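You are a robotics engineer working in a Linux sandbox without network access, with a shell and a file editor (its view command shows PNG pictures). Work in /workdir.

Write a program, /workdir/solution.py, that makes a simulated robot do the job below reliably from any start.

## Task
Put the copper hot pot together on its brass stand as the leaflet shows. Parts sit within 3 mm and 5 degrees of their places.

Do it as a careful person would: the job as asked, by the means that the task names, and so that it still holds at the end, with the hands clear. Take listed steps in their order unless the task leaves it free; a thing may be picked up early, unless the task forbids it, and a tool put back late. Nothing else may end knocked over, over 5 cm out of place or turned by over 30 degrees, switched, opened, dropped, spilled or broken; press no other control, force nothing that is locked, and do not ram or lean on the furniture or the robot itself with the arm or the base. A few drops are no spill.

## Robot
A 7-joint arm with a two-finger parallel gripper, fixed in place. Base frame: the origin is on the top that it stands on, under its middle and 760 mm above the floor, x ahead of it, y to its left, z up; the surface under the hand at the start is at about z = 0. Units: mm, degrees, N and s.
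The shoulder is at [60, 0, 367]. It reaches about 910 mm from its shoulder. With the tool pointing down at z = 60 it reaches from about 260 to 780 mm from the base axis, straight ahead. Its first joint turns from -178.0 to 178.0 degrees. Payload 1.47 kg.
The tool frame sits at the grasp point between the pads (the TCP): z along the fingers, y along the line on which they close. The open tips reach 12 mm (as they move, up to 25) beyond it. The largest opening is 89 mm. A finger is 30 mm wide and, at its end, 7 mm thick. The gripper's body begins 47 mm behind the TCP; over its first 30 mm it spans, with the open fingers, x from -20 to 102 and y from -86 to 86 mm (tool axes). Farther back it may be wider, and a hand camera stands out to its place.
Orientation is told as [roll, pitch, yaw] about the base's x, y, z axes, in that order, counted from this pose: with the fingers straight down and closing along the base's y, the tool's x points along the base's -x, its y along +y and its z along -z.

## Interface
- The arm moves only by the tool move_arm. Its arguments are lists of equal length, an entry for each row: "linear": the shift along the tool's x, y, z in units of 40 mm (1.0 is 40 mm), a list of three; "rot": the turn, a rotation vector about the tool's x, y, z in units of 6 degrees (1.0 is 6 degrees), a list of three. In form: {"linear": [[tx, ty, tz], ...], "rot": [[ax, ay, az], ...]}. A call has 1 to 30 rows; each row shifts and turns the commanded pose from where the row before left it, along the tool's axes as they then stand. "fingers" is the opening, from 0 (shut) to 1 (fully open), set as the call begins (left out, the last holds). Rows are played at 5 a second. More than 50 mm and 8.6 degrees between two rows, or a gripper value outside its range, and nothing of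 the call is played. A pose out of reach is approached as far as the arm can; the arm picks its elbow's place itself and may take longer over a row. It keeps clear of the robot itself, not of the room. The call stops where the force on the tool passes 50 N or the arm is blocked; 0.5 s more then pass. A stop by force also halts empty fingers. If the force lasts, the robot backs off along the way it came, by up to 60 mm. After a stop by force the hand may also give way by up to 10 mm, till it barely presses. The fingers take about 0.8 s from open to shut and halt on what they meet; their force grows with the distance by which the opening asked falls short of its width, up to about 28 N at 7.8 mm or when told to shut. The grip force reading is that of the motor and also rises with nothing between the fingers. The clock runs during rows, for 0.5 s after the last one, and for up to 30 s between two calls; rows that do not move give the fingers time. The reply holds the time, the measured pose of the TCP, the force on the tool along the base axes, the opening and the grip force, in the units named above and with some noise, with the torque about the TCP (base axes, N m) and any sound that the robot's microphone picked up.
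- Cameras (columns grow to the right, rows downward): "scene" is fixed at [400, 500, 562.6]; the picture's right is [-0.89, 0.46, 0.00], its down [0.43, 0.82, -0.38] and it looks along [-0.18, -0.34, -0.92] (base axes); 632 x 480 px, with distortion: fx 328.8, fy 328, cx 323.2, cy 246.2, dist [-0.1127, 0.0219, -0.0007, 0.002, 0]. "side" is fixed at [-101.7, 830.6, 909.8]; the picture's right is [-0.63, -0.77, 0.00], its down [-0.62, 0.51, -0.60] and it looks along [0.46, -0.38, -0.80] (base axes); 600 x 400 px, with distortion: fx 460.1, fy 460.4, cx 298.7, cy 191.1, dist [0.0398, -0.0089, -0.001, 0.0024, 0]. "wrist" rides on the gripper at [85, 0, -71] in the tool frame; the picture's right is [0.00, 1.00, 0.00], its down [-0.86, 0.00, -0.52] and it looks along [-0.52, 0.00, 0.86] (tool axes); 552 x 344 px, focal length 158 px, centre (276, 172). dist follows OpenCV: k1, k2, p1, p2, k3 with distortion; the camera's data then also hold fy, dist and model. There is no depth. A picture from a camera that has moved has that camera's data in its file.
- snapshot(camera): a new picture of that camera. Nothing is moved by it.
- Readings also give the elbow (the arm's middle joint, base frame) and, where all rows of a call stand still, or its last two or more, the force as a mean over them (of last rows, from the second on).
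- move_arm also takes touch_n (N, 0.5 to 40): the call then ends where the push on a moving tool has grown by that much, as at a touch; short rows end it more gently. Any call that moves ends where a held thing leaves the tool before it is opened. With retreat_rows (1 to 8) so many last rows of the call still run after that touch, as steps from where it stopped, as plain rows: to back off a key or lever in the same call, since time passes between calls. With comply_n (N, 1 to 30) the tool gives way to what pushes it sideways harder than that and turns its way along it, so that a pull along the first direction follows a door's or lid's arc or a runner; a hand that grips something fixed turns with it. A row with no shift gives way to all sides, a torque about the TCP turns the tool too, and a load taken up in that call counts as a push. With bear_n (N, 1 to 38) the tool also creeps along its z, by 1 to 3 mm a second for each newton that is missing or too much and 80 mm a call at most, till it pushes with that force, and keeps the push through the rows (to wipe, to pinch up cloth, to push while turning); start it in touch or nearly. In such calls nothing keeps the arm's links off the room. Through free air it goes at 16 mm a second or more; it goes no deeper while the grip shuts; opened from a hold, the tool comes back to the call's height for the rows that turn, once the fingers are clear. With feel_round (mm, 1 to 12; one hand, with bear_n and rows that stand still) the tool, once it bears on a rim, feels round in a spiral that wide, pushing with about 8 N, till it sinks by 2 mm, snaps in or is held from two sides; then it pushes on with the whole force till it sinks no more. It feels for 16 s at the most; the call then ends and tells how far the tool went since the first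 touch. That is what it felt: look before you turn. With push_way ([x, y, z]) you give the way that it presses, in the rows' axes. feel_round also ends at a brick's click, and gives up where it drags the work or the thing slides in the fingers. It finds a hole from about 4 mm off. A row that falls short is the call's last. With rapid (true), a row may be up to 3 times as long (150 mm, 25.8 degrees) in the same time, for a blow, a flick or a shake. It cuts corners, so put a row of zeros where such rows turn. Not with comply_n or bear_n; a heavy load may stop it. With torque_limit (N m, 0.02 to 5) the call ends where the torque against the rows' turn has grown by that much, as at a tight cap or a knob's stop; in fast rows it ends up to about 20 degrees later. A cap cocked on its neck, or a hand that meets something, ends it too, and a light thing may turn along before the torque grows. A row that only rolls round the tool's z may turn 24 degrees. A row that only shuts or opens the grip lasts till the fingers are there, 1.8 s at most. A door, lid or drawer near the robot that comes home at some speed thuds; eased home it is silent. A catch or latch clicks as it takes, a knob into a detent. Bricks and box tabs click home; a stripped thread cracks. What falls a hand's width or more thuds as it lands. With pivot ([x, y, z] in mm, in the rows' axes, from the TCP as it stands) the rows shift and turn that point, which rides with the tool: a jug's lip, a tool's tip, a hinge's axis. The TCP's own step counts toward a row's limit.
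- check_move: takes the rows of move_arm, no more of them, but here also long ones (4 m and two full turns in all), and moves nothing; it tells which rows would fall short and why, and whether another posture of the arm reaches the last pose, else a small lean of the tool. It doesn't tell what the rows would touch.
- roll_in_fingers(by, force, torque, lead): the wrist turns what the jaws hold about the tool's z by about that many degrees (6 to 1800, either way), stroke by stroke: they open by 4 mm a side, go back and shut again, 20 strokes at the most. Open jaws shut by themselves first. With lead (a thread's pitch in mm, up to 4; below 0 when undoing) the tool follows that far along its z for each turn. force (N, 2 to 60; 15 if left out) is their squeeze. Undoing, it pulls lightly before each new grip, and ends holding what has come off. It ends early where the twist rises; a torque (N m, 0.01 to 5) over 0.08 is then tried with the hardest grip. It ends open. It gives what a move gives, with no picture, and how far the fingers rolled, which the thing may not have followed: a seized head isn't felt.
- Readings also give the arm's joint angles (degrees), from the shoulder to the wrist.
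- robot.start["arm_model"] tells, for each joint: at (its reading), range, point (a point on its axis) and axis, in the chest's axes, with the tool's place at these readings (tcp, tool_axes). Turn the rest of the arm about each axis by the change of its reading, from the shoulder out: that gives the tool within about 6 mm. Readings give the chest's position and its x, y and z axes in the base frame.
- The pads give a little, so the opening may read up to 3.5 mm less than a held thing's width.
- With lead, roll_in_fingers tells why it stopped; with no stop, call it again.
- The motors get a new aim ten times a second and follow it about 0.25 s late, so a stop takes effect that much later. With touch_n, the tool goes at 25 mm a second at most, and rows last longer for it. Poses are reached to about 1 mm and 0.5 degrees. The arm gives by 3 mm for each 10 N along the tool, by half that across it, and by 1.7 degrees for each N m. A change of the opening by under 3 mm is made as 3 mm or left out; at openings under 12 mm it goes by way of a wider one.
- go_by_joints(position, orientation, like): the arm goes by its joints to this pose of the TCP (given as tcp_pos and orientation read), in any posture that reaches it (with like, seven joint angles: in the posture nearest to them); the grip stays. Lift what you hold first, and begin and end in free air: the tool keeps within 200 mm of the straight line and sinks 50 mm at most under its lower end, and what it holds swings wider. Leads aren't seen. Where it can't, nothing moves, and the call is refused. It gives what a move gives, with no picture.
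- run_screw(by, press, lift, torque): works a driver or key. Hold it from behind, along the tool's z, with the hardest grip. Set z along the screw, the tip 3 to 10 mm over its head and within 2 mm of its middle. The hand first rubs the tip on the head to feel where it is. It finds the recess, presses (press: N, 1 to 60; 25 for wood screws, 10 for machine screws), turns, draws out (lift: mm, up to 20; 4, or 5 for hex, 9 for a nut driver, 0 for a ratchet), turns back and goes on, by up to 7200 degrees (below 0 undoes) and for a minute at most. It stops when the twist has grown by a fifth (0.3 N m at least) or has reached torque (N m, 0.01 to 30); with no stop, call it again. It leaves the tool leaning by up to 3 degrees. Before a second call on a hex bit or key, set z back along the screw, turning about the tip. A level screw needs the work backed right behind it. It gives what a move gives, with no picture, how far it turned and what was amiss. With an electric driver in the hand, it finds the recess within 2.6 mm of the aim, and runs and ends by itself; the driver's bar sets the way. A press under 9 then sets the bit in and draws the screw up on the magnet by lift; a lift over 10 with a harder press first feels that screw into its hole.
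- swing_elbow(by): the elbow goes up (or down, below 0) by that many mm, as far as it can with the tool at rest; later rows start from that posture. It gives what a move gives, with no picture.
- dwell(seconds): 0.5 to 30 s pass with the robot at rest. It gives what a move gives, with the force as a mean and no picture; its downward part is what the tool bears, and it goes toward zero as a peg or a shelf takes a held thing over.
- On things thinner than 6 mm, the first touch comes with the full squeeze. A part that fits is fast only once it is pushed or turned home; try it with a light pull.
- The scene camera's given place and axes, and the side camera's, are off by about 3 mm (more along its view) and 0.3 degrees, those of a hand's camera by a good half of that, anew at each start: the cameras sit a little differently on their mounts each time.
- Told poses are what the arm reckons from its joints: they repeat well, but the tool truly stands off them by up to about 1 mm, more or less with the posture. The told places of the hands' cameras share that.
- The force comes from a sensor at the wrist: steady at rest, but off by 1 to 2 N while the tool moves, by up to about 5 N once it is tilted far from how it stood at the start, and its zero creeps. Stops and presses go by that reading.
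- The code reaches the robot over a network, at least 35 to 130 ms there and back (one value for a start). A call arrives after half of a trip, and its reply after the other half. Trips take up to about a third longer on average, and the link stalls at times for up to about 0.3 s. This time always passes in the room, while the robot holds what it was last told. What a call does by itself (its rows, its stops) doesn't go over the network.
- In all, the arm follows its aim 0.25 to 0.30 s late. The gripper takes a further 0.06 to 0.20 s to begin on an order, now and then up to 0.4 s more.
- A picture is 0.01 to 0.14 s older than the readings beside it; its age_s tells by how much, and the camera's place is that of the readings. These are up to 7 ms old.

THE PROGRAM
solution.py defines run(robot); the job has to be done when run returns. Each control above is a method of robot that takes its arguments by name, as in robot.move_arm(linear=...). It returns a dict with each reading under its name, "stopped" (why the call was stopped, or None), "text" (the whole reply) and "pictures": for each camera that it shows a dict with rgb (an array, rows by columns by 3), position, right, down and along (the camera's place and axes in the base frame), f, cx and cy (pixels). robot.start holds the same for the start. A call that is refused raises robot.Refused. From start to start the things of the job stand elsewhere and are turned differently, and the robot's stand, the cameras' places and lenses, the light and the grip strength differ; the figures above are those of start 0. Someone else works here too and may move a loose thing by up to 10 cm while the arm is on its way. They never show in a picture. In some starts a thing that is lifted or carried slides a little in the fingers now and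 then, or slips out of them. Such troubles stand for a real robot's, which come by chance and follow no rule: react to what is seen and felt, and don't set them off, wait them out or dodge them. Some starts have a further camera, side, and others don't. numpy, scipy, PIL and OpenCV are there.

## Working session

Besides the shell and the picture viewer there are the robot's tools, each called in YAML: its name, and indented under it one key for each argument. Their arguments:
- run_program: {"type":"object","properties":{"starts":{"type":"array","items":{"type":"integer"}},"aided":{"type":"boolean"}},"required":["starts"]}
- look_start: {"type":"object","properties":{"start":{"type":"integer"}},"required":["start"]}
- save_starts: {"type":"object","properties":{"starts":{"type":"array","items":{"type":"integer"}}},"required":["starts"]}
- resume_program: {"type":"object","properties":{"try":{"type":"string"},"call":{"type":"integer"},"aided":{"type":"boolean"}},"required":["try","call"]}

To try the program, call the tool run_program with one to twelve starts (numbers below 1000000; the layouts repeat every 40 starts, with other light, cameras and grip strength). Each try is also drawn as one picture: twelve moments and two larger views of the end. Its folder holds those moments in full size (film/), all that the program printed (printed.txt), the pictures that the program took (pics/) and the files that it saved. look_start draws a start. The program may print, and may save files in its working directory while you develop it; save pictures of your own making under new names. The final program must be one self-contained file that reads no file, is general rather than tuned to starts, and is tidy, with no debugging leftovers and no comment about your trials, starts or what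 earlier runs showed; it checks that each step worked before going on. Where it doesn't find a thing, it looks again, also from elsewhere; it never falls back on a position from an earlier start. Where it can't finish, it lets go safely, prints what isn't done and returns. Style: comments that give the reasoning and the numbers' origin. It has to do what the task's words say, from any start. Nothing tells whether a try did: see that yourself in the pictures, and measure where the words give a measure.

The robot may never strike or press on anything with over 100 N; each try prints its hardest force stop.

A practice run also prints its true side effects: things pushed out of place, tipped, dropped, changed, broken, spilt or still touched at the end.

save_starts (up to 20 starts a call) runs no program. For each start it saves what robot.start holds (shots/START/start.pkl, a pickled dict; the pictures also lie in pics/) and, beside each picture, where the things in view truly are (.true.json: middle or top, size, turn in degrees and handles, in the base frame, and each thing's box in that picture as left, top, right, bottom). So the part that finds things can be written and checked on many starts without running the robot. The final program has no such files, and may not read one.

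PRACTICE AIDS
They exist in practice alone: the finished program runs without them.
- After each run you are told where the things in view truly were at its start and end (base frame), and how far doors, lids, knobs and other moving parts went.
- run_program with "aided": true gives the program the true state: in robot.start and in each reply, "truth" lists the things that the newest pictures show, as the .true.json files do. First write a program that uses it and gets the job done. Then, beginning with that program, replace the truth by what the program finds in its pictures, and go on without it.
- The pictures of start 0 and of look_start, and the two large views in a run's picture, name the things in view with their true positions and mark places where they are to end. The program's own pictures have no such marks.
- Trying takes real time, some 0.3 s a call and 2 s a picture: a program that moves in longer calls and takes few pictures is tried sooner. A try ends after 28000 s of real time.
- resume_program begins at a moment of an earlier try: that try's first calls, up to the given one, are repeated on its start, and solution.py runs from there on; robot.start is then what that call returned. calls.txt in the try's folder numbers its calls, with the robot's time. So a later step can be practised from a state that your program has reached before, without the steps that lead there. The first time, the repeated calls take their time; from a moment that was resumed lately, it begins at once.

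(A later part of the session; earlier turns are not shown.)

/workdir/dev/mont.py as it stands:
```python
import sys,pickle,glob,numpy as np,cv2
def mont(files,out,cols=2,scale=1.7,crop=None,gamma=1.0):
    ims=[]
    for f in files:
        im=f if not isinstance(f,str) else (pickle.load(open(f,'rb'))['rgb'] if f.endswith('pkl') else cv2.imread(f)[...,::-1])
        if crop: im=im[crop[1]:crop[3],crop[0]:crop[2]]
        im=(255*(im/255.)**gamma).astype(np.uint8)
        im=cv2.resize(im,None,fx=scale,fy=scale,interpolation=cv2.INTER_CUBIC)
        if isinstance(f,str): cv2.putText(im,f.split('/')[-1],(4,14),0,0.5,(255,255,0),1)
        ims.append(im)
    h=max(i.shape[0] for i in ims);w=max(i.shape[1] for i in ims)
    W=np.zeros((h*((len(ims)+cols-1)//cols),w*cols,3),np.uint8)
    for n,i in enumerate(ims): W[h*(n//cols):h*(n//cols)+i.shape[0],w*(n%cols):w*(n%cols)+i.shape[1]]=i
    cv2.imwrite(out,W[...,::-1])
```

View /tmp/m.png

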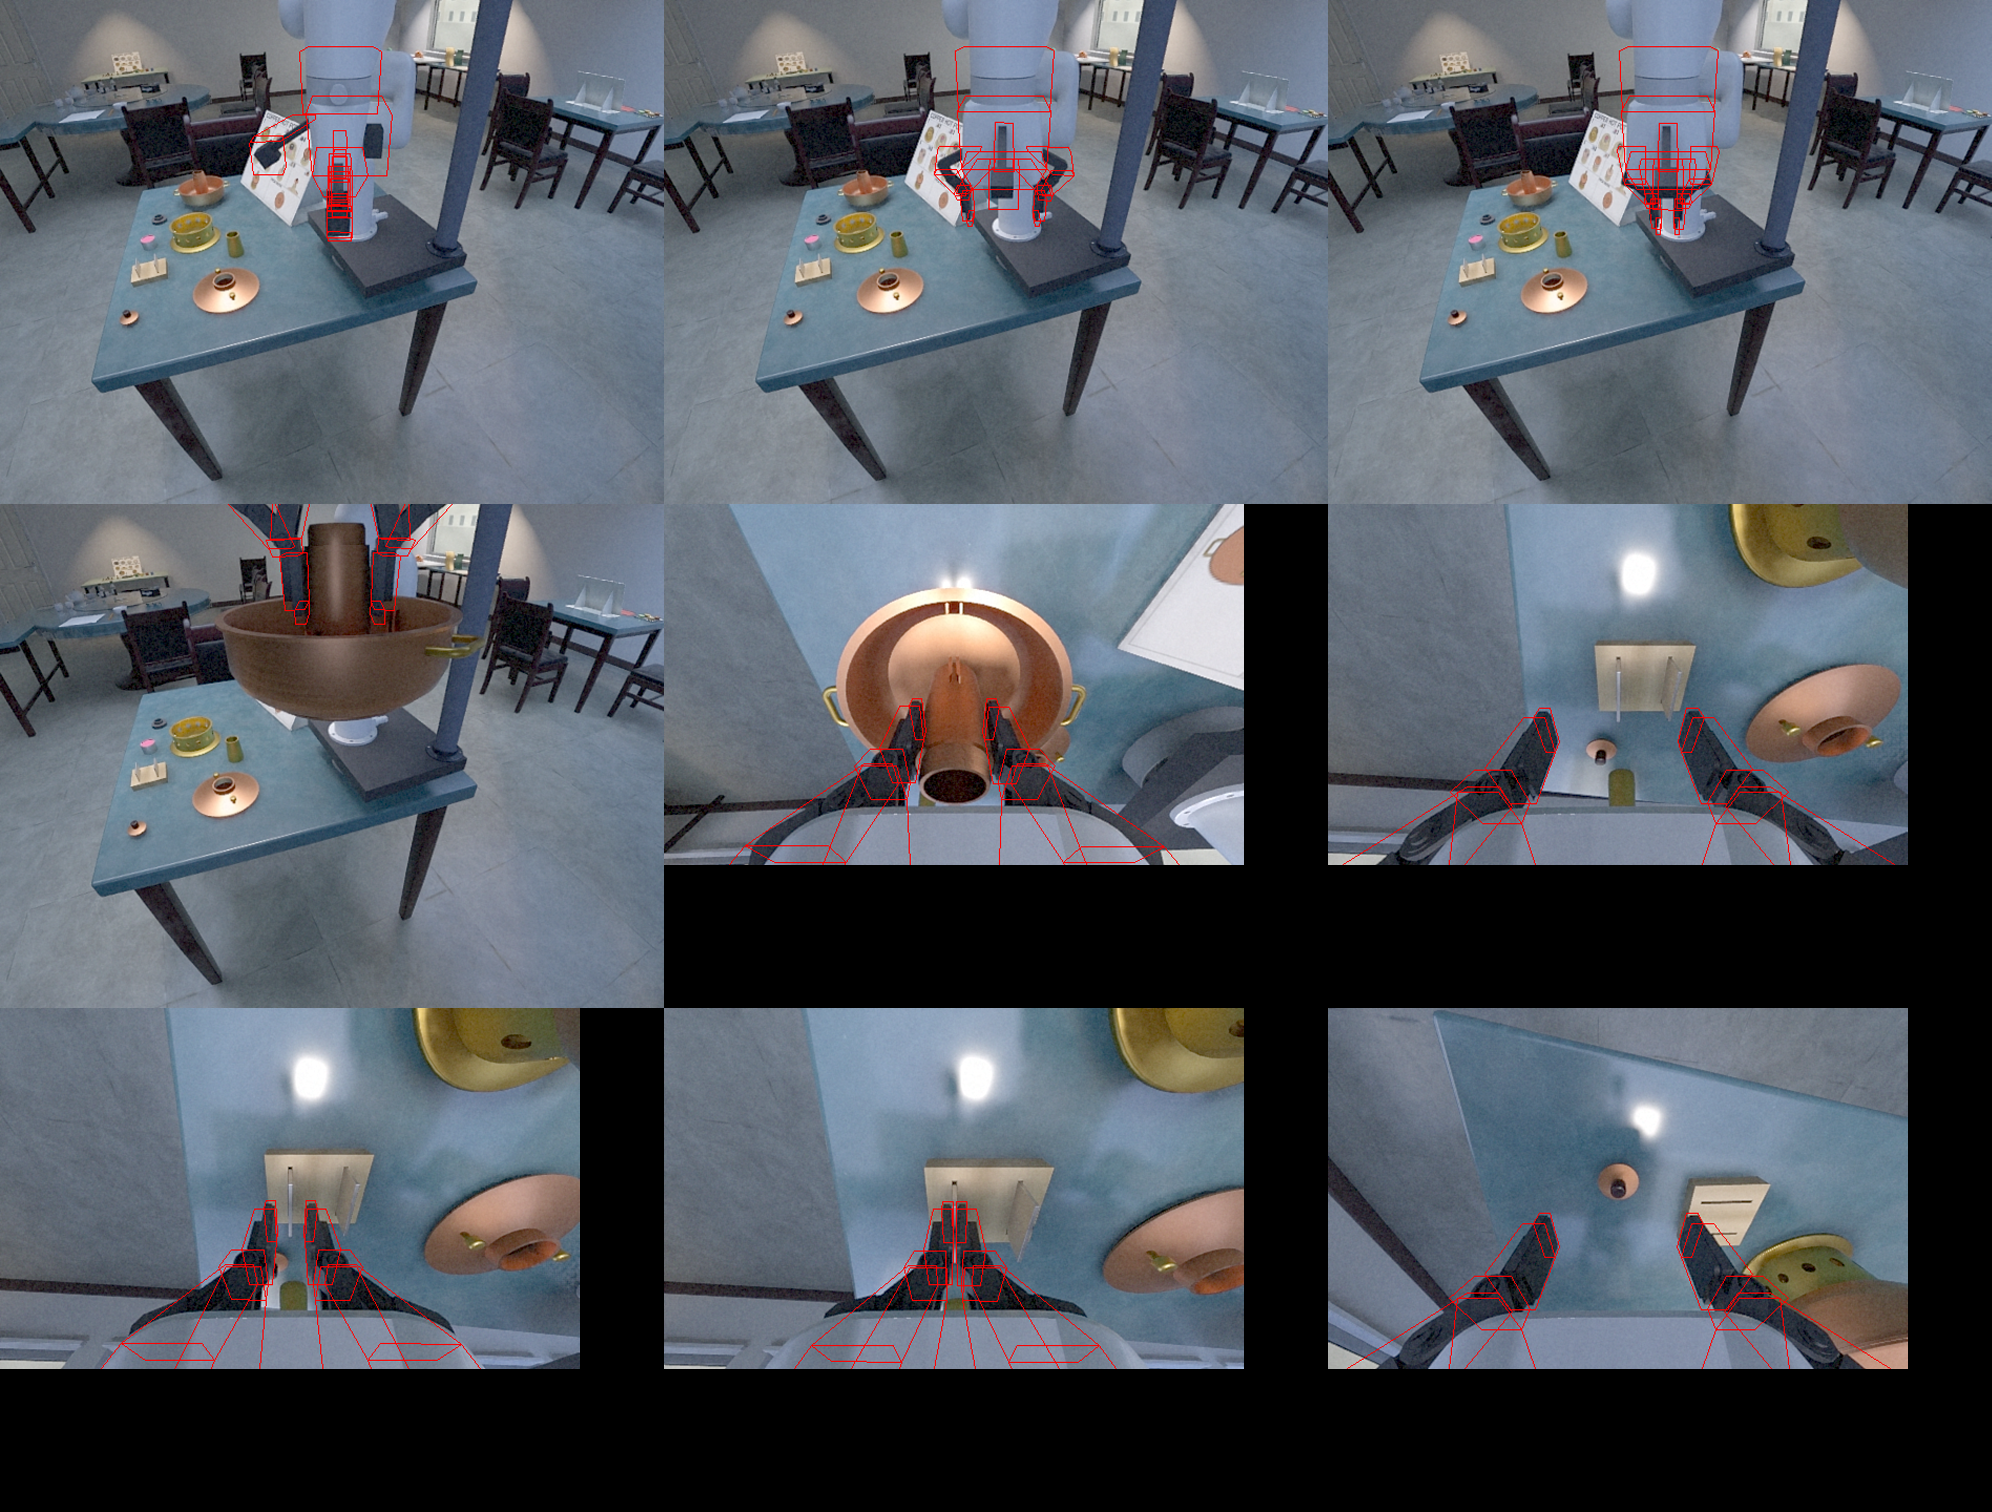

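```bash
cd /workdir && ls . src dev runs && wc -l src/*.py && cat src/a_geometry.py src/b_shapes.py
```

```text
.:
dev
pics
runs
shots
solution.py
src
start0

dev:
arm2.py
ba.py
ba2.py
cams.pkl
col.py
e1.py
e2.py
e3.py
e4.py
e5.py
e6.py
e7.py
hm.py
lib.py
lib0.py
log.txt
m.py
models0.py
mont.py
side.py
t1.py
t2.py
top.py
truth.py

runs:
003_start7
004_start0
005_start9
006_start49
007_start9
008_start9
009_start9
010_start13
010_start24
010_start27
010_start3
011_start10
011_start24
011_start27
011_start3
011_start5
011_start6
012_start9
013_start1
013_start11
013_start12
013_start14
013_start2
013_start4
013_start7
013_start8

src:
a_geometry.py
b_shapes.py
c_things.py
d_vision.py
e_arm.py
   80 src/a_geometry.py
  121 src/b_shapes.py
   89 src/c_things.py
  222 src/d_vision.py
  117 src/e_arm.py
  629 total
import copy
import functools

import cv2
import numpy as np
from scipy import ndimage
from scipy.optimize import least_squares
from scipy.spatial.transform import Rotation

# ---------------------------------------------------------------- geometry
# Lengths are in mm and angles in degrees. A pose is a 4 x 4 matrix.

X, Y, Z = np.eye(3)


def pose(place=(0, 0, 0), axes=np.eye(3)):
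    result = np.eye(4)
    result[:3, :3], result[:3, 3] = axes, place
    return result


def turn(vector, about=(0, 0, 0)):
    """The turn by a rotation vector about a point."""
    axes = Rotation.from_rotvec(vector, degrees=True).as_matrix()
    return pose(about - axes @ about, axes)


def inverse(p):
    return pose(-p[:3, :3].T @ p[:3, 3], p[:3, :3].T)


def moved(p, points):
    return points @ p[:3, :3].T + p[:3, 3]


def nudged(p, change, about):
    """A pose shifted by change[:3] and turned by change[3:] about a point."""
    return pose(change[:3]) @ turn(change[3:], about) @ p


def turn_between(a, b):
    return Rotation.from_matrix(b[:3, :3] @ a[:3, :3].T).as_rotvec(degrees=True)


def norm(vectors):
    return np.linalg.norm(vectors, axis=-1)


def unit(vectors):
    return vectors / (norm(vectors)[..., None] + 1e-9)


def heading(vector):
    return np.degrees(np.arctan2(vector[1], vector[0]))


def toward(angle):
    """The level unit vector with this heading."""
    angle = np.radians(angle)
    return np.stack([np.cos(angle), np.sin(angle), 0 * angle], -1)


def wrapped(angle, period=360):
    return (angle + period / 2) % period - period / 2


def tilt(p):
    return np.degrees(np.arccos(np.clip(p[2, 2], -1, 1)))


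def grid(*ranges):
    return np.stack(np.meshgrid(*ranges, indexing="ij"), -1).reshape(-1, len(ranges)).astype(float)


def along(a, b, spacing):
    """Points spread evenly between two points."""
    count = int(norm(b - a) / spacing) + 1
    return a + (np.arange(count)[:, None] + 0.5) / count * (b - a)


# ------------------------------------------------------------------ shapes

class Solid:
    """A body of one colour, made from a flat outline that runs anticlockwise.

    A corner with a third entry is too blunt or too hidden to show in a picture.
    """
    CELL, MARGIN = 0.5, 30

    def __init__(self, colour, outline, at=pose()):
        self.colour, self.at = colour, at
        self.corners = np.array([corner[:2] for corner in outline], float)
        self.sharp = [len(corner) == 2 for corner in outline]
        self.sides = list(zip(self.corners, np.roll(self.corners, -1, 0)))

    def tabulate(self, sides):
        """Tables the signed distance to the outline, so that it is one look-up later."""
        self.low = self.corners.min(0) - self.MARGIN
        xs, ys = (np.arange(a, b + self.MARGIN, self.CELL) for a, b in zip(self.low, self.corners.max(0)))
        cells = grid(xs, ys)
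        nearest, inside = np.inf, False
        for a, b in sides:
            share = np.clip((cells - a) @ (b - a) / norm(b - a) ** 2, 0, 1)
            nearest = np.minimum(nearest, norm(cells - a - share[:, None] * (b - a)))
            level = (a[1] > cells[:, 1]) != (b[1] > cells[:, 1])
            inside ^= level & (cells[:, 0] < a[0] + (cells[:, 1] - a[1]) * (b[0] - a[0]) / (b[1] - a[1] + 1e-9))
        self.table = np.where(inside, -nearest, nearest).reshape(len(xs), len(ys))

    def flat_distance(self, u, v):
        u, v = (u - self.low[0]) / self.CELL, (v - self.low[1]) / self.CELL
        i, j = np.clip(u, 0, self.table.shape[0] - 1), np.clip(v, 0, self.table.shape[1] - 1)
        return self.table[(i + 0.5).astype(int), (j + 0.5).astype(int)] + self.CELL * np.hypot(u - i, v - j)


class Turned(Solid):
    """An outline in (radius, z), turned about z."""

    def __init__(self, colour, outline, at=pose()):
        super().__init__(colour, outline, at)
        self.sides = [(a, b) for a, b in self.sides if a[0] + b[0] > 0]
        self.tabulate(self.sides)
        self.skin = np.concatenate([self.circle(*p, 4) for a, b in self.sides for p in along(a, b, 4)])

    @staticmethod
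    def circle(radius, z, spacing):
        count = int(2 * np.pi * radius / spacing) + 1
        return radius * toward((np.arange(count) + 0.5) * 360 / count) + z * Z

    def distance(self, points):
        return self.flat_distance(np.hypot(points[..., 0], points[..., 1]), points[..., 2])

    def edges(self, eye, spacing):
        """Points and directions on the creases, and on the contours as seen from the eye."""
        for (radius, z), sharp in zip(self.corners, self.sharp):
            if sharp and radius > 0:
                points = self.circle(radius, z, spacing)
                yield points, np.cross(Z, points)
        for (r0, z0), (r1, z1) in self.sides:
            if abs(z1 - z0) > 5:
                cosine = (r0 + (r1 - r0) * (eye[2] - z0) / (z1 - z0)) / (norm(eye[:2]) + 1e-9)
                for side in (-1, 1) if abs(cosine) < 1 else ():
                    out = toward(heading(eye) + side * np.degrees(np.arccos(cosine)))
                    a, b = r0 * out + z0 * Z, r1 * out + z1 * Z
                    yield along(a, b, spacing), b - a


class Plate(Solid):
    """An outline in (x, z) with a thickness along y."""

    def __init__(self, colour, outline, thickness, at=pose()):
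        super().__init__(colour, outline, at)
        self.half = thickness / 2
        self.tabulate(self.sides)
        low, high = self.corners.min(0), self.corners.max(0)
        spans = (low[0], high[0]), (-self.half, self.half), (low[1], high[1])
        points = grid(*(np.linspace(a, b, int((b - a) / 4) + 2) for a, b in spans))
        self.skin = points[abs(self.distance(points)) < 0.5]

    def distance(self, points):
        flat, across = self.flat_distance(points[..., 0], points[..., 2]), abs(points[..., 1]) - self.half
        return np.where((flat > 0) & (across > 0), np.hypot(flat, across), np.maximum(flat, across))

    def edges(self, eye, spacing):
        for (x0, z0), (x1, z1) in self.sides:
            a, b, half = x0 * X + z0 * Z, x1 * X + z1 * Z, self.half * Y
            for start, end in (a - half, b - half), (a + half, b + half), (a - half, a + half):
                yield along(start, end, spacing), end - start


class Shape:
    """A thing's solids. Its origin is the middle of its underside, with z up."""

    def __init__(self, *solids):
        self.solids = solids
        self.skin = np.concatenate([moved(s.at, s.skin) for s in solids])
        self.colours = np.concatenate([[s.colour] * len(s.skin) for s in solids])
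        self.sample = np.random.default_rng(0).permutation(len(self.skin))[:300]
        self.height, self.radius = self.skin[:, 2].max(), norm(self.skin[:, :2]).max()
        self.middle = Z * self.height / 2
        self.bound = norm(self.skin - self.middle).max()

    def distance(self, at, points, limit=30):
        """Signed distance of points from the thing at that pose, told up to a limit."""
        result = np.full(points.shape[:-1], float(limit))
        offsets = points - moved(at, self.middle)
        near = np.einsum("...i,...i", offsets, offsets) < (self.bound + limit) ** 2
        if near.any():
            each = [s.distance(moved(inverse(at @ s.at), points[near])) for s in self.solids]
            result[near] = np.minimum(np.min(each, 0), limit)
        return result

    def edges(self, at, eye, spacing):
        points, directions = [], []
        for solid in self.solids:
            frame = at @ solid.at
            for some, direction in solid.edges(moved(inverse(frame), eye), spacing):
                points.append(moved(frame, some))
                directions.append(np.broadcast_to(unit(direction) @ frame[:3, :3].T, some.shape))
        return np.concatenate(points), np.concatenate(directions)
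```

```bash
cd /workdir && cat src/c_things.py src/d_vision.py
```

```text
def box(colour, x0, x1, y0, y1, z0, z1):
    return Plate(colour, [(x0, z0), (x1, z0), (x1, z1), (x0, z1)], y1 - y0, pose(Y * (y0 + y1) / 2))


def twice(solid):
    """A solid and its twin half a turn round."""
    twin = copy.copy(solid)
    twin.at = turn(180 * Z) @ solid.at
    return solid, twin


# The kit's dimensions, measured in close pictures of it and with the fingers.
DULL = None
DIVIDER = Shape(Plate("steel", [(-26, 0), (14, 0), (26, 16.5), (26, 41), (-26, 41)], 3))
SHAPES = {
    "stand": Shape(Turned("brass", [
        (0, 0), (77.5, 0, DULL), (77.5, 3), (60.5, 8), (61, 54, DULL), (64, 54, DULL), (64, 58), (58.3, 58),
        (57.5, 8), (26, 8, DULL), (26, 15, DULL), (24, 15), (23, 8, DULL), (0, 8)])),
    "cup": Shape(
        Turned("steel", [(0, 0), (20, 0, DULL), (22, 1.5), (21.6, 30), (20.6, 26, DULL), (0, 26)]),
        Turned("pink", [(0, 26), (20.6, 26, DULL), (20.6, 28), (0, 28)])),
    "ring": Shape(Turned("black", [
        (23, 0), (26, 0), (26, 10.6), (15, 11), (15, 20), (11.5, 20), (11.5, 8), (23, 8, DULL)])),
    "pot": Shape(
        Turned("copper", [
            (53, 0, DULL), (56, 0), (56, 8, DULL), (67, 8, DULL), (79, 26, DULL), (80, 56, DULL), (84.4, 60),
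            (77.5, 60), (76.5, 28, DULL), (66, 11.5), (23, 12), (21.3, 100), (17.5, 100, DULL),
            (17.5, 112, DULL), (15, 112), (20, 8, DULL), (53, 8, DULL)]),
        *twice(Plate("brass", [
            (15, 80), (20, 80), (20, 97), (14, 103), (-14, 103), (-20, 97), (-20, 80), (-15, 80), (-15, 94),
            (-11, 98), (11, 98), (15, 94)], 2, pose(48 * Z) @ turn(90 * X)))),
    "first divider": DIVIDER,
    "second divider": DIVIDER,
    "lid": Shape(
        Turned("copper", [
            (72, 0, DULL), (75, 0), (76, 6, DULL), (82.2, 7.8), (26.8, 23.4), (27, 37), (23, 37),
            (23, 21, DULL), (72, 6, DULL)]),
        *twice(Turned("brass", [
            (0, 15), (3.5, 15, DULL), (3.5, 24, DULL), (7, 25, DULL), (7, 32), (0, 33)], pose(55 * X)))),
    "flue": Shape(Turned("brass", [(19.7, 0), (23, 0), (19, 66), (15.2, 66)])),
    "cap": Shape(
        Turned("copper", [(0, 0), (13, 0), (13.5, 8, DULL), (21, 8, DULL), (21, 10.5), (7.2, 15.3), (0, 15.3)]),
        Turned("black", [(0, 14), (7.5, 14, DULL), (7.5, 28.5), (0, 30)])),
    "rack": Shape(box("wood", -37.5, 37.5, -45, 45, 0, 18)),
    "leaflet": Shape(Plate("paper", [(-96, 0), (-92, 0), (96, 262), (92, 265)], 420, turn(90 * Z))),
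    "pedestal": Shape(box("black", -150, 145, -140, 235, 0, 100)),  # the plate that the arm stands on
}

# ------------------------------------------------------------ hand and arm

OPEN = 89


def tip(gap):
    """How far the finger tips reach beyond the TCP: they swing on links 55 mm long."""
    return np.sqrt(55 ** 2 - (gap / 2 - 9) ** 2) - 29.7


def hand_blocks(gap):
    """The hand as blocks, each spanned between two sections (x0, x1, y0, y1, z) in the tool's axes."""
    y, z = gap / 2, tip(gap)
    finger = [
        [(-16, 16, y, y + 7, z), (-16, 16, y, y + 7, z - 9)],
        [(-16, 16, y, y + 13, z - 9), (-16, 16, y, y + 14, z - 41)],
        [(-15, 15, y + 3, y + 19, z - 41), (-15, 15, y + 3, y + 22, z - 50)],
        [(-15, 15, y + 3, y + 19, z - 50), (-15, 15, 12, 36, -76)],
        [(-9, 9, y + 8, y + 22, z - 45), (-9, 9, y + 20, 0.8 * y + 51, z - 69)],
        [(-9, 9, y + 20, 0.8 * y + 51, z - 69), (-9, 9, 30, 0.7 * y + 55, -90)]]
    body = [
        [(-20, 20, -40, 40, -47), (-33, 33, -52, 52, -80)],
        [(-55, 33, -52, 52, -80), (-55, 37, -52, 52, -150)],
        [(-40, 40, -50, 50, -150), (-40, 40, -50, 50, -210)],
        [(74, 112, -15, 15, -66), (74, 112, -15, 15, -108)],  # the camera
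        [(74, 112, -10, 10, -108), (30, 60, -10, 10, -135)]]  # its strut
    return finger + [[(a, b, -d, -c, e) for a, b, c, d, e in block] for block in finger], body


@functools.cache
def hand_points(gap):
    """Points all over the hand; close together on the fingers, which come nearest to things."""
    points = []
    for blocks, spacing in zip(hand_blocks(gap), (6, 14)):
        for first, last in np.array(blocks):
            for x0, x1, y0, y1, z in np.linspace(first, last, int(abs(last[4] - first[4]) / spacing) + 2):
                xs, ys = (np.linspace(a, b, int((b - a) / spacing) + 2) for a, b in ((x0, x1), (y0, y1)))
                points += [grid(xs, [y0, y1], [z]), grid([x0, x1], ys[1:-1], [z])]
    return np.concatenate(points)


# ------------------------------------------------------------------ seeing
# A thing is found by its colour, and then placed exactly by laying the edges of its shape
# on those of the picture. `others` is always a list of (shape, pose) that may hide it.

COLOURS = ["brass", "copper", "pink", "wood", "black", "paper", "steel"]


def ramp(value, zero, one):
    return np.clip((value - zero) / (one - zero), 0, 1)


def likeness(rgb):
    """How much each pixel looks like each of the COLOURS, by ratios that shade doesn't change.

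    The bounds lie between the clusters that the materials form under all the lights.
    """
    red, green, blue = cv2.split(np.log(cv2.GaussianBlur(rgb, (0, 0), 1) + 12))
    a, b, bright = red - green, green - blue, red - np.median(red)
    # Black iron has nearly the table's hue, so it is told by being less green than the table round it.
    table = cv2.resize(ndimage.median_filter(np.where(b > -0.05, -0.35, a)[::6, ::6], 15), a.shape[::-1])
    return np.dstack([
        ramp(b - a, 0.1, 0.25) * ramp(b, -0.1, 0.05),
        ramp(a - b, 0, 0.08) * ramp(a, 0.03, 0.18) * ramp(b, -0.15, -0.03),
        ramp(a, 0.05, 0.2) * ramp(b, -0.05, -0.15),
        ramp(abs(b - a - 0.06), 0.2, 0.1) * ramp(b, -0.05, 0.03) * ramp(a, 0.3, 0.23),
        ramp(a - table, 0.03, 0.12) * ramp(b, 0.1, 0) * ramp(a, 0.3, 0.15) * ramp(bright, 0.6, 0.3),
        ramp(a, -0.25, -0.15) * ramp(a, 0.15, 0.08) * ramp(b, 0.1, 0.03) * ramp(bright, 0.3, 0.6),
        np.ones_like(a)])  # steel mirrors any colour


class View:
    """A picture made ready for matching. One of the hand's camera comes with the tool's pose and gap."""

    def __init__(self, picture, tool=None, gap=None, mount=pose()):
        self.told = pose(picture["position"], np.transpose([picture[k] for k in ("right", "down", "along")]))
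        self.focal = np.array([picture["f"], picture.get("fy", picture["f"])])
        self.centre, self.lens = np.array([picture["cx"], picture["cy"]]) - 0.5, picture.get("dist")
        self.remount(mount)
        rgb = np.asarray(picture["rgb"], np.float32)
        self.colours = likeness(rgb)
        opposed = np.float32([[0.33, 0.34, 0.33], [0.7, 0, -0.7], [0.5, -1, 0.5]])
        self.image = np.log(cv2.GaussianBlur(rgb, (0, 0), 0.6) + 40) @ opposed.T
        # Each pixel's edge direction as a doubled angle: of length 1 on a clear edge and 0 in the grain.
        down, right = np.gradient(self.image, axis=(0, 1))
        xx, xy, yy = (cv2.GaussianBlur(p.sum(2), (0, 0), 0.8) for p in (right * right, right * down, down * down))
        self.slant = np.dstack([xx - yy, 2 * xy]) / (xx + yy + 3 * np.median(xx + yy))[..., None]
        self.broad_slant = cv2.GaussianBlur(self.slant, (0, 0), 1.5)
        hidden = np.ones(rgb.shape[:2], np.uint8)
        hidden[1:-1, 1:-1] = 0
        if tool is not None:
            hidden[int(self.centre[1] + 0.72 * self.focal[1]):] = 1  # the gripper's body
            for block in hand_blocks(gap)[0]:
                corners = moved(tool, np.array([(x, y, s[4]) for s in block for x in s[:2] for y in s[2:4]]))
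                cv2.fillConvexPoly(hidden, cv2.convexHull(self.project(corners).round().astype(np.int32)), 1)
        self.open = cv2.dilate(hidden, np.ones((5, 5))) == 0

    def remount(self, mount):
        self.camera = self.told @ mount
        self.eye = self.camera[:3, 3]

    def project(self, points):
        seen = (points - self.eye) @ self.camera[:3, :3]
        flat = seen[..., :2] / np.maximum(seen[..., 2:], 1)
        if self.lens is not None:
            k1, k2, p1, p2, k3 = self.lens
            square = np.minimum((flat ** 2).sum(-1, keepdims=True), 2.5)  # the model folds back beyond the picture
            flat = (flat * (1 + square * (k1 + square * (k2 + square * k3)))
                    + 2 * flat * np.clip(flat @ (p2, p1), -0.1, 0.1)[..., None] + square * (p2, p1))
        return flat * self.focal + self.centre

    def read(self, layer, points):
        pixels = np.clip(self.project(points) + 0.5, 0, np.array(layer.shape[1::-1]) - 1).astype(int)
        return layer[pixels[..., 1], pixels[..., 0]]

    def clear(self, points, things):
        """Which points have a line of sight to the camera past these things."""
        clear, ahead = np.ones(len(points), bool), unit(self.eye - points)
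        for shape, at in things:
            middle = moved(at, shape.middle) - points
            close = clear & (norm(np.cross(ahead, middle)) < shape.bound)
            steps = np.arange(-shape.bound, shape.bound, 2) + (ahead * middle).sum(1)[close, None]
            rays = points[close, None] + ahead[close, None] * np.maximum(steps, 1.5)[..., None]
            clear[close] = shape.distance(at, rays, 1).min(1) > -0.5
        return clear

    def outline(self, shape, at, others):
        """The edge points that show, their normals in the picture, and their share of an open view."""
        pixel = norm(moved(at, shape.middle) - self.eye) / self.focal[0]
        points, directions = shape.edges(at, self.eye, max(min(2 * pixel, 4), shape.bound / 20))
        keep = self.clear(points, [(shape, at)])
        count = keep.sum()
        keep &= self.read(self.open, points)
        keep[keep] = self.clear(points[keep], others)
        points = points[keep]
        normals = unit(self.project(points + 0.1 * directions[keep]) - self.project(points))[:, ::-1] * (1, -1)
        return points, normals, len(points) / (count + 1)

    def agreement(self, slant, points, normals):
        """1 where the picture has an edge with this normal at each point, 0 for chance."""
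        doubled = np.stack([normals[:, 0] ** 2 - normals[:, 1] ** 2, 2 * normals[:, 0] * normals[:, 1]], 1)
        return (self.read(slant, points) * doubled).sum((-1, -2)) / (len(normals) + 1)

    def nearest_edges(self, points, normals, reach):
        """For each point the best edge within reach along its normal, to a part of a pixel, and its weight."""
        pixels, steps = self.project(points), np.arange(-reach - 1, reach + 1.1, 0.25)
        lines = (pixels[:, None] + normals[:, None] * steps[:, None]).astype(np.float32)
        values = cv2.remap(self.image, lines, None, cv2.INTER_CUBIC, borderMode=cv2.BORDER_REPLICATE)
        slope, steps = norm(values[:, 4:] - values[:, :-4]), steps[3:-3]
        before, here, after = slope[:, :-2], slope[:, 1:-1], slope[:, 2:]
        merit = (here > before) * (here >= after) * here * np.exp(-(steps / reach) ** 2)
        best = np.arange(len(points)), merit.argmax(1)
        before, here, after = before[best], here[best], after[best]
        offset = steps[best[1]] + 0.125 * np.clip((before - after) / (before - 2 * here + after - 1e-9), -1, 1)
        return pixels + normals * offset[:, None], (merit[best] > 0) * here ** 2 / (here ** 2 + 0.06 ** 2)

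    def unexplained(self, things):
        """The colours that these things don't account for; nothing of the leaflet's drawings counts."""
        layers = self.colours * self.open[..., None]
        for shape, at in things:
            for solid in shape.solids:
                points = moved(at @ solid.at, solid.skin[::5])
                points = points[(points - self.eye) @ self.camera[:3, 2] > 20]
                if len(points):
                    hull = cv2.convexHull(self.project(points).round().astype(np.int32))
                    covered = cv2.dilate(cv2.fillConvexPoly(np.zeros(self.open.shape, np.uint8), hull, 1), None) > 0
                    layers[covered, slice(None) if solid.colour == "paper" else COLOURS.index(solid.colour)] = 0
        return layers


def quality(shape, at, views, others):
    """How well the pictures show this thing at this pose: 0.5 to 0.9 where it is so."""
    total = weight = 0
    skin, colours = moved(at, shape.skin[shape.sample]), [COLOURS.index(c) for c in shape.colours[shape.sample]]
    for view in views:
        points, normals, share = view.outline(shape, at, others)
        seen = view.read(view.open, skin) & view.clear(skin, [(shape, at)] + others)
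        if share > 0.2 and seen.any():
            colour = view.read(view.colours, skin)[np.arange(len(skin)), colours][seen].mean()
            total += share * view.agreement(view.slant, points, normals) * ramp(colour, 0, 0.6)
            weight += share
    return total / max(weight, 0.5)


def align(sightings, y, reaches):
    """Lays outlines on the pictures' edges, which it seeks within each of the reaches in turn.

    sightings(y) lists (view, shape, pose, others) for the unknowns y. These are counted in their
    own expected spread, so that what the pictures don't tell goes to zero.
    """
    for reach in reaches:
        marks = []
        for index, (view, shape, at, others) in enumerate(sightings(y)):
            points, normals, _ = view.outline(shape, at, others)
            if len(points):
                marks.append((index, moved(inverse(at), points), normals, *view.nearest_edges(points, normals, reach)))
        if not marks:
            break

        def misfit(y):
            now = sightings(y)
            return np.concatenate([((now[i][0].project(moved(now[i][2], own)) - found) * normals).sum(1)
                                   for i, own, normals, found, _ in marks])

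        errors, change, ones = misfit(y), 0 * y, np.eye(len(y))
        slopes = np.array([(misfit(y + 0.01 * step) - errors) / 0.01 for step in ones])
        for trust in np.geomspace(reach, reach / 4, 5):  # far-off edges count for less and less
            weights = np.concatenate([m[4] for m in marks]) / (1 + ((errors + change @ slopes) / trust) ** 2)
            change = -np.linalg.solve(slopes * weights @ slopes.T + ones, slopes @ (weights * errors) + y)
        y = y + change
    return y


def fit(shape, at, views, others, slack, axes=np.eye(3), trials=600):
    """The pose near `at` that suits the pictures best; slack is how far it may shift and turn in these axes."""
    spread, y = np.kron(np.eye(2), axes) * slack, np.zeros(6)

    def placed(y):
        return nudged(at, spread @ y, moved(at, shape.middle))

    for scale in 1, 0.3:
        steps = scale * np.r_[[0 * y], np.random.default_rng(0).uniform(-1, 1, (trials, 6))]
        shifts, turns = np.split(steps @ spread.T, 2, axis=1)
        turns = Rotation.from_rotvec(-turns, degrees=True).as_matrix()
        middle, merit = moved(placed(y), shape.middle), -0.003 * norm(steps)
        for view in views:
            points, normals, share = view.outline(shape, placed(y), others)
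            some = slice(None, None, len(points) // 120 + 1)
            points = (points[some] - middle) @ turns + middle + shifts[:, None]
            merit += share * view.agreement(view.broad_slant if scale == 1 else view.slant, points, normals[some])
        y = y + steps[merit.argmax()]
    return placed(align(lambda y: [(view, shape, placed(y), others) for view in views], y, (3, 2, 1.5)))


def face(shape, at, views):
    """Turns the pot or the lid about its axis till its handles or knobs lie on brass."""
    brass = shape.skin[shape.colours == "brass"]
    choices = [at @ turn(angle * Z) for angle in range(-90, 90, 2)]
    points = np.array([moved(choice, brass) for choice in choices])
    return choices[sum(view.read(view.colours[..., 0], points).sum(1) for view in views).argmax()]


def guesses(shape, stances, places, views, others, count):
    """The likeliest poses by colour, out of each of the stances shifted to each of the places."""
    skin, colours = shape.skin[shape.sample], shape.colours[shape.sample]
    colour = next(solid.colour for solid in shape.solids if solid.colour != "steel")
    skin = skin[colours == colour][:50]
    layers = [view.unexplained(others)[..., COLOURS.index(colour)] for view in views]
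    middles = places + moved(stances[0], skin.mean(0))
    places = places[sum(view.read(cv2.blur(layer, (15, 15)), middles) > 0.15 for view, layer in zip(views, layers)) > 0]
    if not len(places):
        return []
    points = places[:, None, None] + np.array([moved(stance, skin) for stance in stances])
    merit = sum(view.read(layer, points).mean(-1) for view, layer in zip(views, layers))
    alike = np.array([[norm(turn_between(a, b)) < 40 for a in stances] for b in stances])
    best = []
    while len(best) < count and merit.max() > 0.2:
        i, j = np.unravel_index(merit.argmax(), merit.shape)
        best.append(pose(places[i]) @ stances[j])
        merit[np.ix_(norm(places - places[i]) < 0.6 * shape.bound, alike[j])] = 0
    return best
```

```bash
cd /workdir && cat src/e_arm.py dev/lib.py dev/t2.py dev/e7.py dev/truth.py
```

```text
# ------------------------------------------------------------------ moving

class Setback(Exception):
    """A step didn't work; the text says what was seen or felt."""


def hand(azimuth, lean=0):
    """The tool's axes with the camera's side toward the azimuth, and the fingers leaning that way."""
    return turn(azimuth * Z) @ turn(-lean * Y) @ turn(180 * X)


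def between(a, b, step, turn_step):
    """Poses on the straight way from a (left out) to b."""
    change = np.r_[b[:3, 3] - a[:3, 3], turn_between(a, b)]
    count = int(max(norm(change[:3]) / step, norm(change[3:]) / turn_step)) + 1
    return [nudged(a, change * (i + 1) / count, a[:3, 3]) for i in range(count)]


class Arm:
    """Moves the tool through poses in the base frame, and knows what the joints allow."""

    def __init__(self, robot):
        self.robot, self.reading = robot, robot.start
        self.aim = self.tool  # rows count from the commanded pose, so that is tracked here
        model, chest = robot.start["arm_model"], np.array(robot.start["chest position"])
        self.zero, self.axes, self.pivots = np.array(model["at"]), np.array(model["axis"]), model["point"] + chest
        self.end = pose(model["tcp"] + chest, np.transpose(model["tool_axes"]))
        self.foot = self.pivots[0] * (1, 1, 0)
        self.limits = np.array(model["range"]) + (12, -12)
        self.limits[3] = 42, 175  # the elbow: short of stretched, where it whips round

    @property
    def tool(self):
        axes = Rotation.from_euler("xyz", self.reading["orientation"], degrees=True).as_matrix()
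        return pose(self.reading["tcp_pos"], axes * (-1, 1, -1))

    @property
    def gap(self):
        return self.reading["finger_gap"]

    def azimuth(self, place):
        return heading(place - self.foot)

    def links(self, angles):
        """For rows of joint angles: the tool's poses, and each joint's point and axis."""
        frames, points, axes = np.tile(np.eye(4), (len(angles), 1, 1)), [], []
        for pivot, axis, change in zip(self.pivots, self.axes, (angles - self.zero).T):
            points.append(frames[:, :3, :3] @ pivot + frames[:, :3, 3])
            axes.append(frames[:, :3, :3] @ axis)
            frames[:, :3, :3] = frames[:, :3, :3] @ Rotation.from_rotvec(np.outer(change, axis), degrees=True).as_matrix()
            frames[:, :3, 3] = points[-1] - frames[:, :3, :3] @ pivot
        return frames @ self.end, np.stack(points, 1), np.stack(axes, 1)

    def postures(self, tools):
        """Joint angles with the elbow up for each tool pose, and whether they reach it."""
        tools = np.array(tools)
        first = heading((tools[:, :3, 3] - self.foot).T)
        angles = np.tile([0.0, 20, 0, 110, 0, 45, 0], (len(tools), 1))
        angles[:, 0], angles[:, 6] = first, wrapped(first - 90 - heading(tools[:, :3, 1].T))
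        for _ in range(30):
            now, points, axes = self.links(angles)
            twist = Rotation.from_matrix(tools[:, :3, :3] @ now[:, :3, :3].transpose(0, 2, 1)).as_rotvec()
            error = np.c_[tools[:, :3, 3] - now[:, :3, 3], 200 * twist]
            effect = np.dstack([np.cross(axes, now[:, None, :3, 3] - points), 200 * axes])
            effect[:, 2] = 0  # the third joint would swing the elbow sideways
            step = np.linalg.solve(effect @ effect.transpose(0, 2, 1) + 20 * np.eye(7), effect @ error[..., None])[..., 0]
            angles += np.degrees(step / np.maximum(1, abs(step).max(1, keepdims=True) / 0.3))
            if norm(error).max() < 0.5:
                break
        return angles, (norm(error) < 0.5) & ((angles > self.limits[:, 0]) & (angles < self.limits[:, 1])).all(1)

    def underside(self, angles):
        """For rows of joint angles, points under the forearm and the wrist, taken as 60 mm in radius."""
        joints = self.links(angles)[1]
        middles = np.concatenate([np.linspace(joints[:, 3], joints[:, 4], 6, axis=1), joints[:, 6:]], 1)
        ball = grid(*[np.linspace(-1, 1, 5)] * 3)
        ball = 60 * unit(ball[(abs(ball).max(1) == 1) & (ball[:, 2] <= 0)])
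        return (middles[:, :, None] + ball).reshape(len(angles), -1, 3)

    def play(self, poses, **options):
        """Runs through the poses, one a row. Tells whether a touch ended it; any other stop is a Setback."""
        poses = [self.aim, *poses, poses[-1]]
        for start in range(0, len(poses) - 1, 30):
            some = poses[start:start + 31]
            steps = [inverse(a) @ b for a, b in zip(some, some[1:])]
            self.reading = self.robot.move_arm(linear=[(s[:3, 3] / 40).tolist() for s in steps],
                                               rot=[(turn_between(pose(), s) / 6).tolist() for s in steps], **options)
            stopped, self.aim = self.reading["stopped"], some[-1]
            if stopped and "as was asked" in stopped:  # the aim now lies on the rows' line
                line = np.array([p for a, b in zip(some, some[1:]) for p in between(a, b, 0.2, 1)])
                self.aim = line[norm(line[:, :3, 3] - self.tool[:3, 3]).argmin()]
                return True
            if stopped:
                self.aim = self.tool
                raise Setback(stopped.split(": ", 1)[-1].split(";")[0])
        if norm(self.tool[:3, 3] - self.aim[:3, 3]) > 8:
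            raise Setback("the arm fell short of its aim")
        return False

    def go(self, goal, step=25, turn_step=8, **options):
        return self.play(between(self.aim, goal, step, turn_step), **options)

    def shift(self, by, step=25, **options):
        return self.go(pose(by) @ self.aim, step, **options)

    def fingers(self, gap):
        self.play([self.aim], fingers=min(gap / OPEN, 1))

    def swing_to(self, goal):
        """Goes by the joints, which also brings the elbow up. Only for use high above everything."""
        orientation = Rotation.from_matrix(goal[:3, :3] * (-1, 1, -1)).as_euler("xyz", degrees=True)
        self.reading = self.robot.go_by_joints(position=goal[:3, 3].tolist(), orientation=orientation.tolist(),
                                               like=self.postures([goal])[0][0].tolist())
        self.aim = self.tool if self.reading["stopped"] else goal
        self.play([self.aim])


import sys,pickle,glob,time,os; sys.path.insert(0,'/workdir/dev'); os.chdir('/workdir')
for f in sorted(glob.glob('/workdir/src/*.py')): exec(compile(open(f).read(),f,'exec'))
from mont import mont
from truth import SHORT
np.set_printoptions(precision=2,suppress=True,linewidth=200)
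CAMS=pickle.load(open('/workdir/dev/cams.pkl','rb'))
def tpose(t): return pose(np.array(t['centre'])-Z*t['size'][2]/2)@turn(Z*t['yaw'])
def truths(L):
    T={}
    for t in L or []:
        n={'div':'first divider','leaf':'leaflet'}.get(SHORT[t['name']],SHORT[t['name']])
        T['second divider' if n in T else n]=t
    return T
def load(f,cal=True):
    f=sorted(glob.glob(f+'*'))[0]; d=pickle.load(open(f,'rb')); c=CAMS.get(f.split('/')[-2],np.zeros(6))*cal
    v=View(d) if 'dist' in d else View(d,pose(d['tcp'],d['R']),d['gap'],d.get('mount',pose(c[:3])@turn(c[3:6]))); v.d=d; v.rgb=d['rgb']; v.name=f[5:-4]; v.tool=pose(d['tcp'],d['R'])
    v.T=truths(d.get('truth')); v.P={n:tpose(t) for n,t in v.T.items() if t['tilt']<10}
    return v
def oth(v,n): return [(SHAPES[m],p) for m,p in v.P.items() if m!=n]
def draw(v,items,s=4,half=None,g=.7,text='',others=[]):
    im=cv2.resize((255*(v.rgb/255.)**g).astype(np.uint8),None,fx=s,fy=s,interpolation=cv2.INTER_CUBIC)
    for n,at in items:
        for p in (v.project(v.outline(SHAPES[n],at,others)[0])+.5)*s-.5: cv2.circle(im,tuple(np.round(p).astype(int)),int(s>2),(0,255,0),-1)
    if half:
        c=v.project(moved(items[0][1],SHAPES[items[0][0]].middle)); c=np.clip(c,0,[551,343])*s; im=cv2.getRectSubPix(im,(int(2*half*s),)*2,tuple(np.round(c)+.5))
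    cv2.putText(im,text,(4,14),0,.45,(255,255,0)); return im
from lib import *
import truth
ims=[]
for r in sorted(glob.glob('runs/013_*')):
    vs=[load(f,0) for f in sorted(glob.glob(r+'/v_*.pkl'))]; T={}
    for v in vs: T.update(v.P)
    K={'pedestal':pose()}; out=[]; t=time.time()
    for n in 'leaflet stand pot lid rack cup flue cap ring'.split():
        sh=SHAPES[n]; o=[(SHAPES[m],p) for m,p in K.items()]; pitch=sh.bound/8
        places=grid(np.arange(-200,1000,pitch),np.arange(-900,900,pitch),[0])
        st=[turn(a*Z) for a in {'leaflet':range(0,360,10),'rack':range(0,180,15)}.get(n,[0])]
        R=[]
        for g in guesses(sh,st,places,vs,o,4):
            if n in('pot','lid'): g=face(sh,fit(sh,g,vs,o,(pitch,pitch,0,0,0,0),trials=100),vs)
            p=fit(sh,g,vs,o,(pitch+3,pitch+3,0,0,0,8),trials=200); R.append((quality(sh,p,vs,o),p))
        R.sort(key=lambda a:-a[0]); K[n]=R[0][1]
        wrong=[q for q,p in R if norm((p-T[n])[:3,3])>12 or n=='rack' and abs(wrapped(turn_between(p,T[n])[2],180))>10]
        out.append(f"{n} {norm((K[n]-T[n])[:3,3]):.0f}"+(f"/{wrapped(turn_between(K[n],T[n])[2],180):.0f}" if n in('leaflet','pot','lid','rack') else '')+f" q{R[0][0]:.2f}({max(wrong+[0]):.2f})")
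    print(r[9:],' '.join(out),round(time.time()-t))
    ims+=[draw(v,K.items(),1) for v in vs[:4]]
mont(ims[:16],'/tmp/m.png',4,.9)
import pickle
def run(robot):
    a=Arm(robot); n=[0]
    def snap(name,cam='wrist'):
        r=robot.snapshot(camera=cam); d=dict(r['pictures'][cam]); d.update(tcp=a.tool[:3,3],R=a.tool[:3,:3],truth=r.get('truth'),gap=a.gap)
        pickle.dump(d,open(f'v_{n[0]:03d}_{name}.pkl','wb')); n[0]+=1
    a.shift(Z*max(0,380-a.aim[2,3]))
    for az in sorted((-50,-10,30,70),reverse=bool(a.azimuth(a.aim[:3,3])>10)):
        a.swing_to(pose(a.foot+460*toward(az)+380*Z)@hand(az,15)); snap('survey')
    snap('scene','scene')
import json,glob,pickle,numpy as np
def things(i):
    T={}
    for f in sorted(glob.glob(f'/workdir/shots/{i}/pics/*.true.json')):
        for t in json.load(open(f))['things']:
            T[(t['name'],tuple(t['centre']))]=t
    return list(T.values())
def start(i): return pickle.load(open(f'/workdir/shots/{i}/start.pkl','rb'))
SHORT={'steel fuel cup':'cup','black flame ring':'ring','copper chimney pot':'pot','steel divider':'div','copper ring lid':'lid','brass flue':'flue','damper cap':'cap','brass burner stand':'stand','leaflet':'leaf','divider rack':'rack'}
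```

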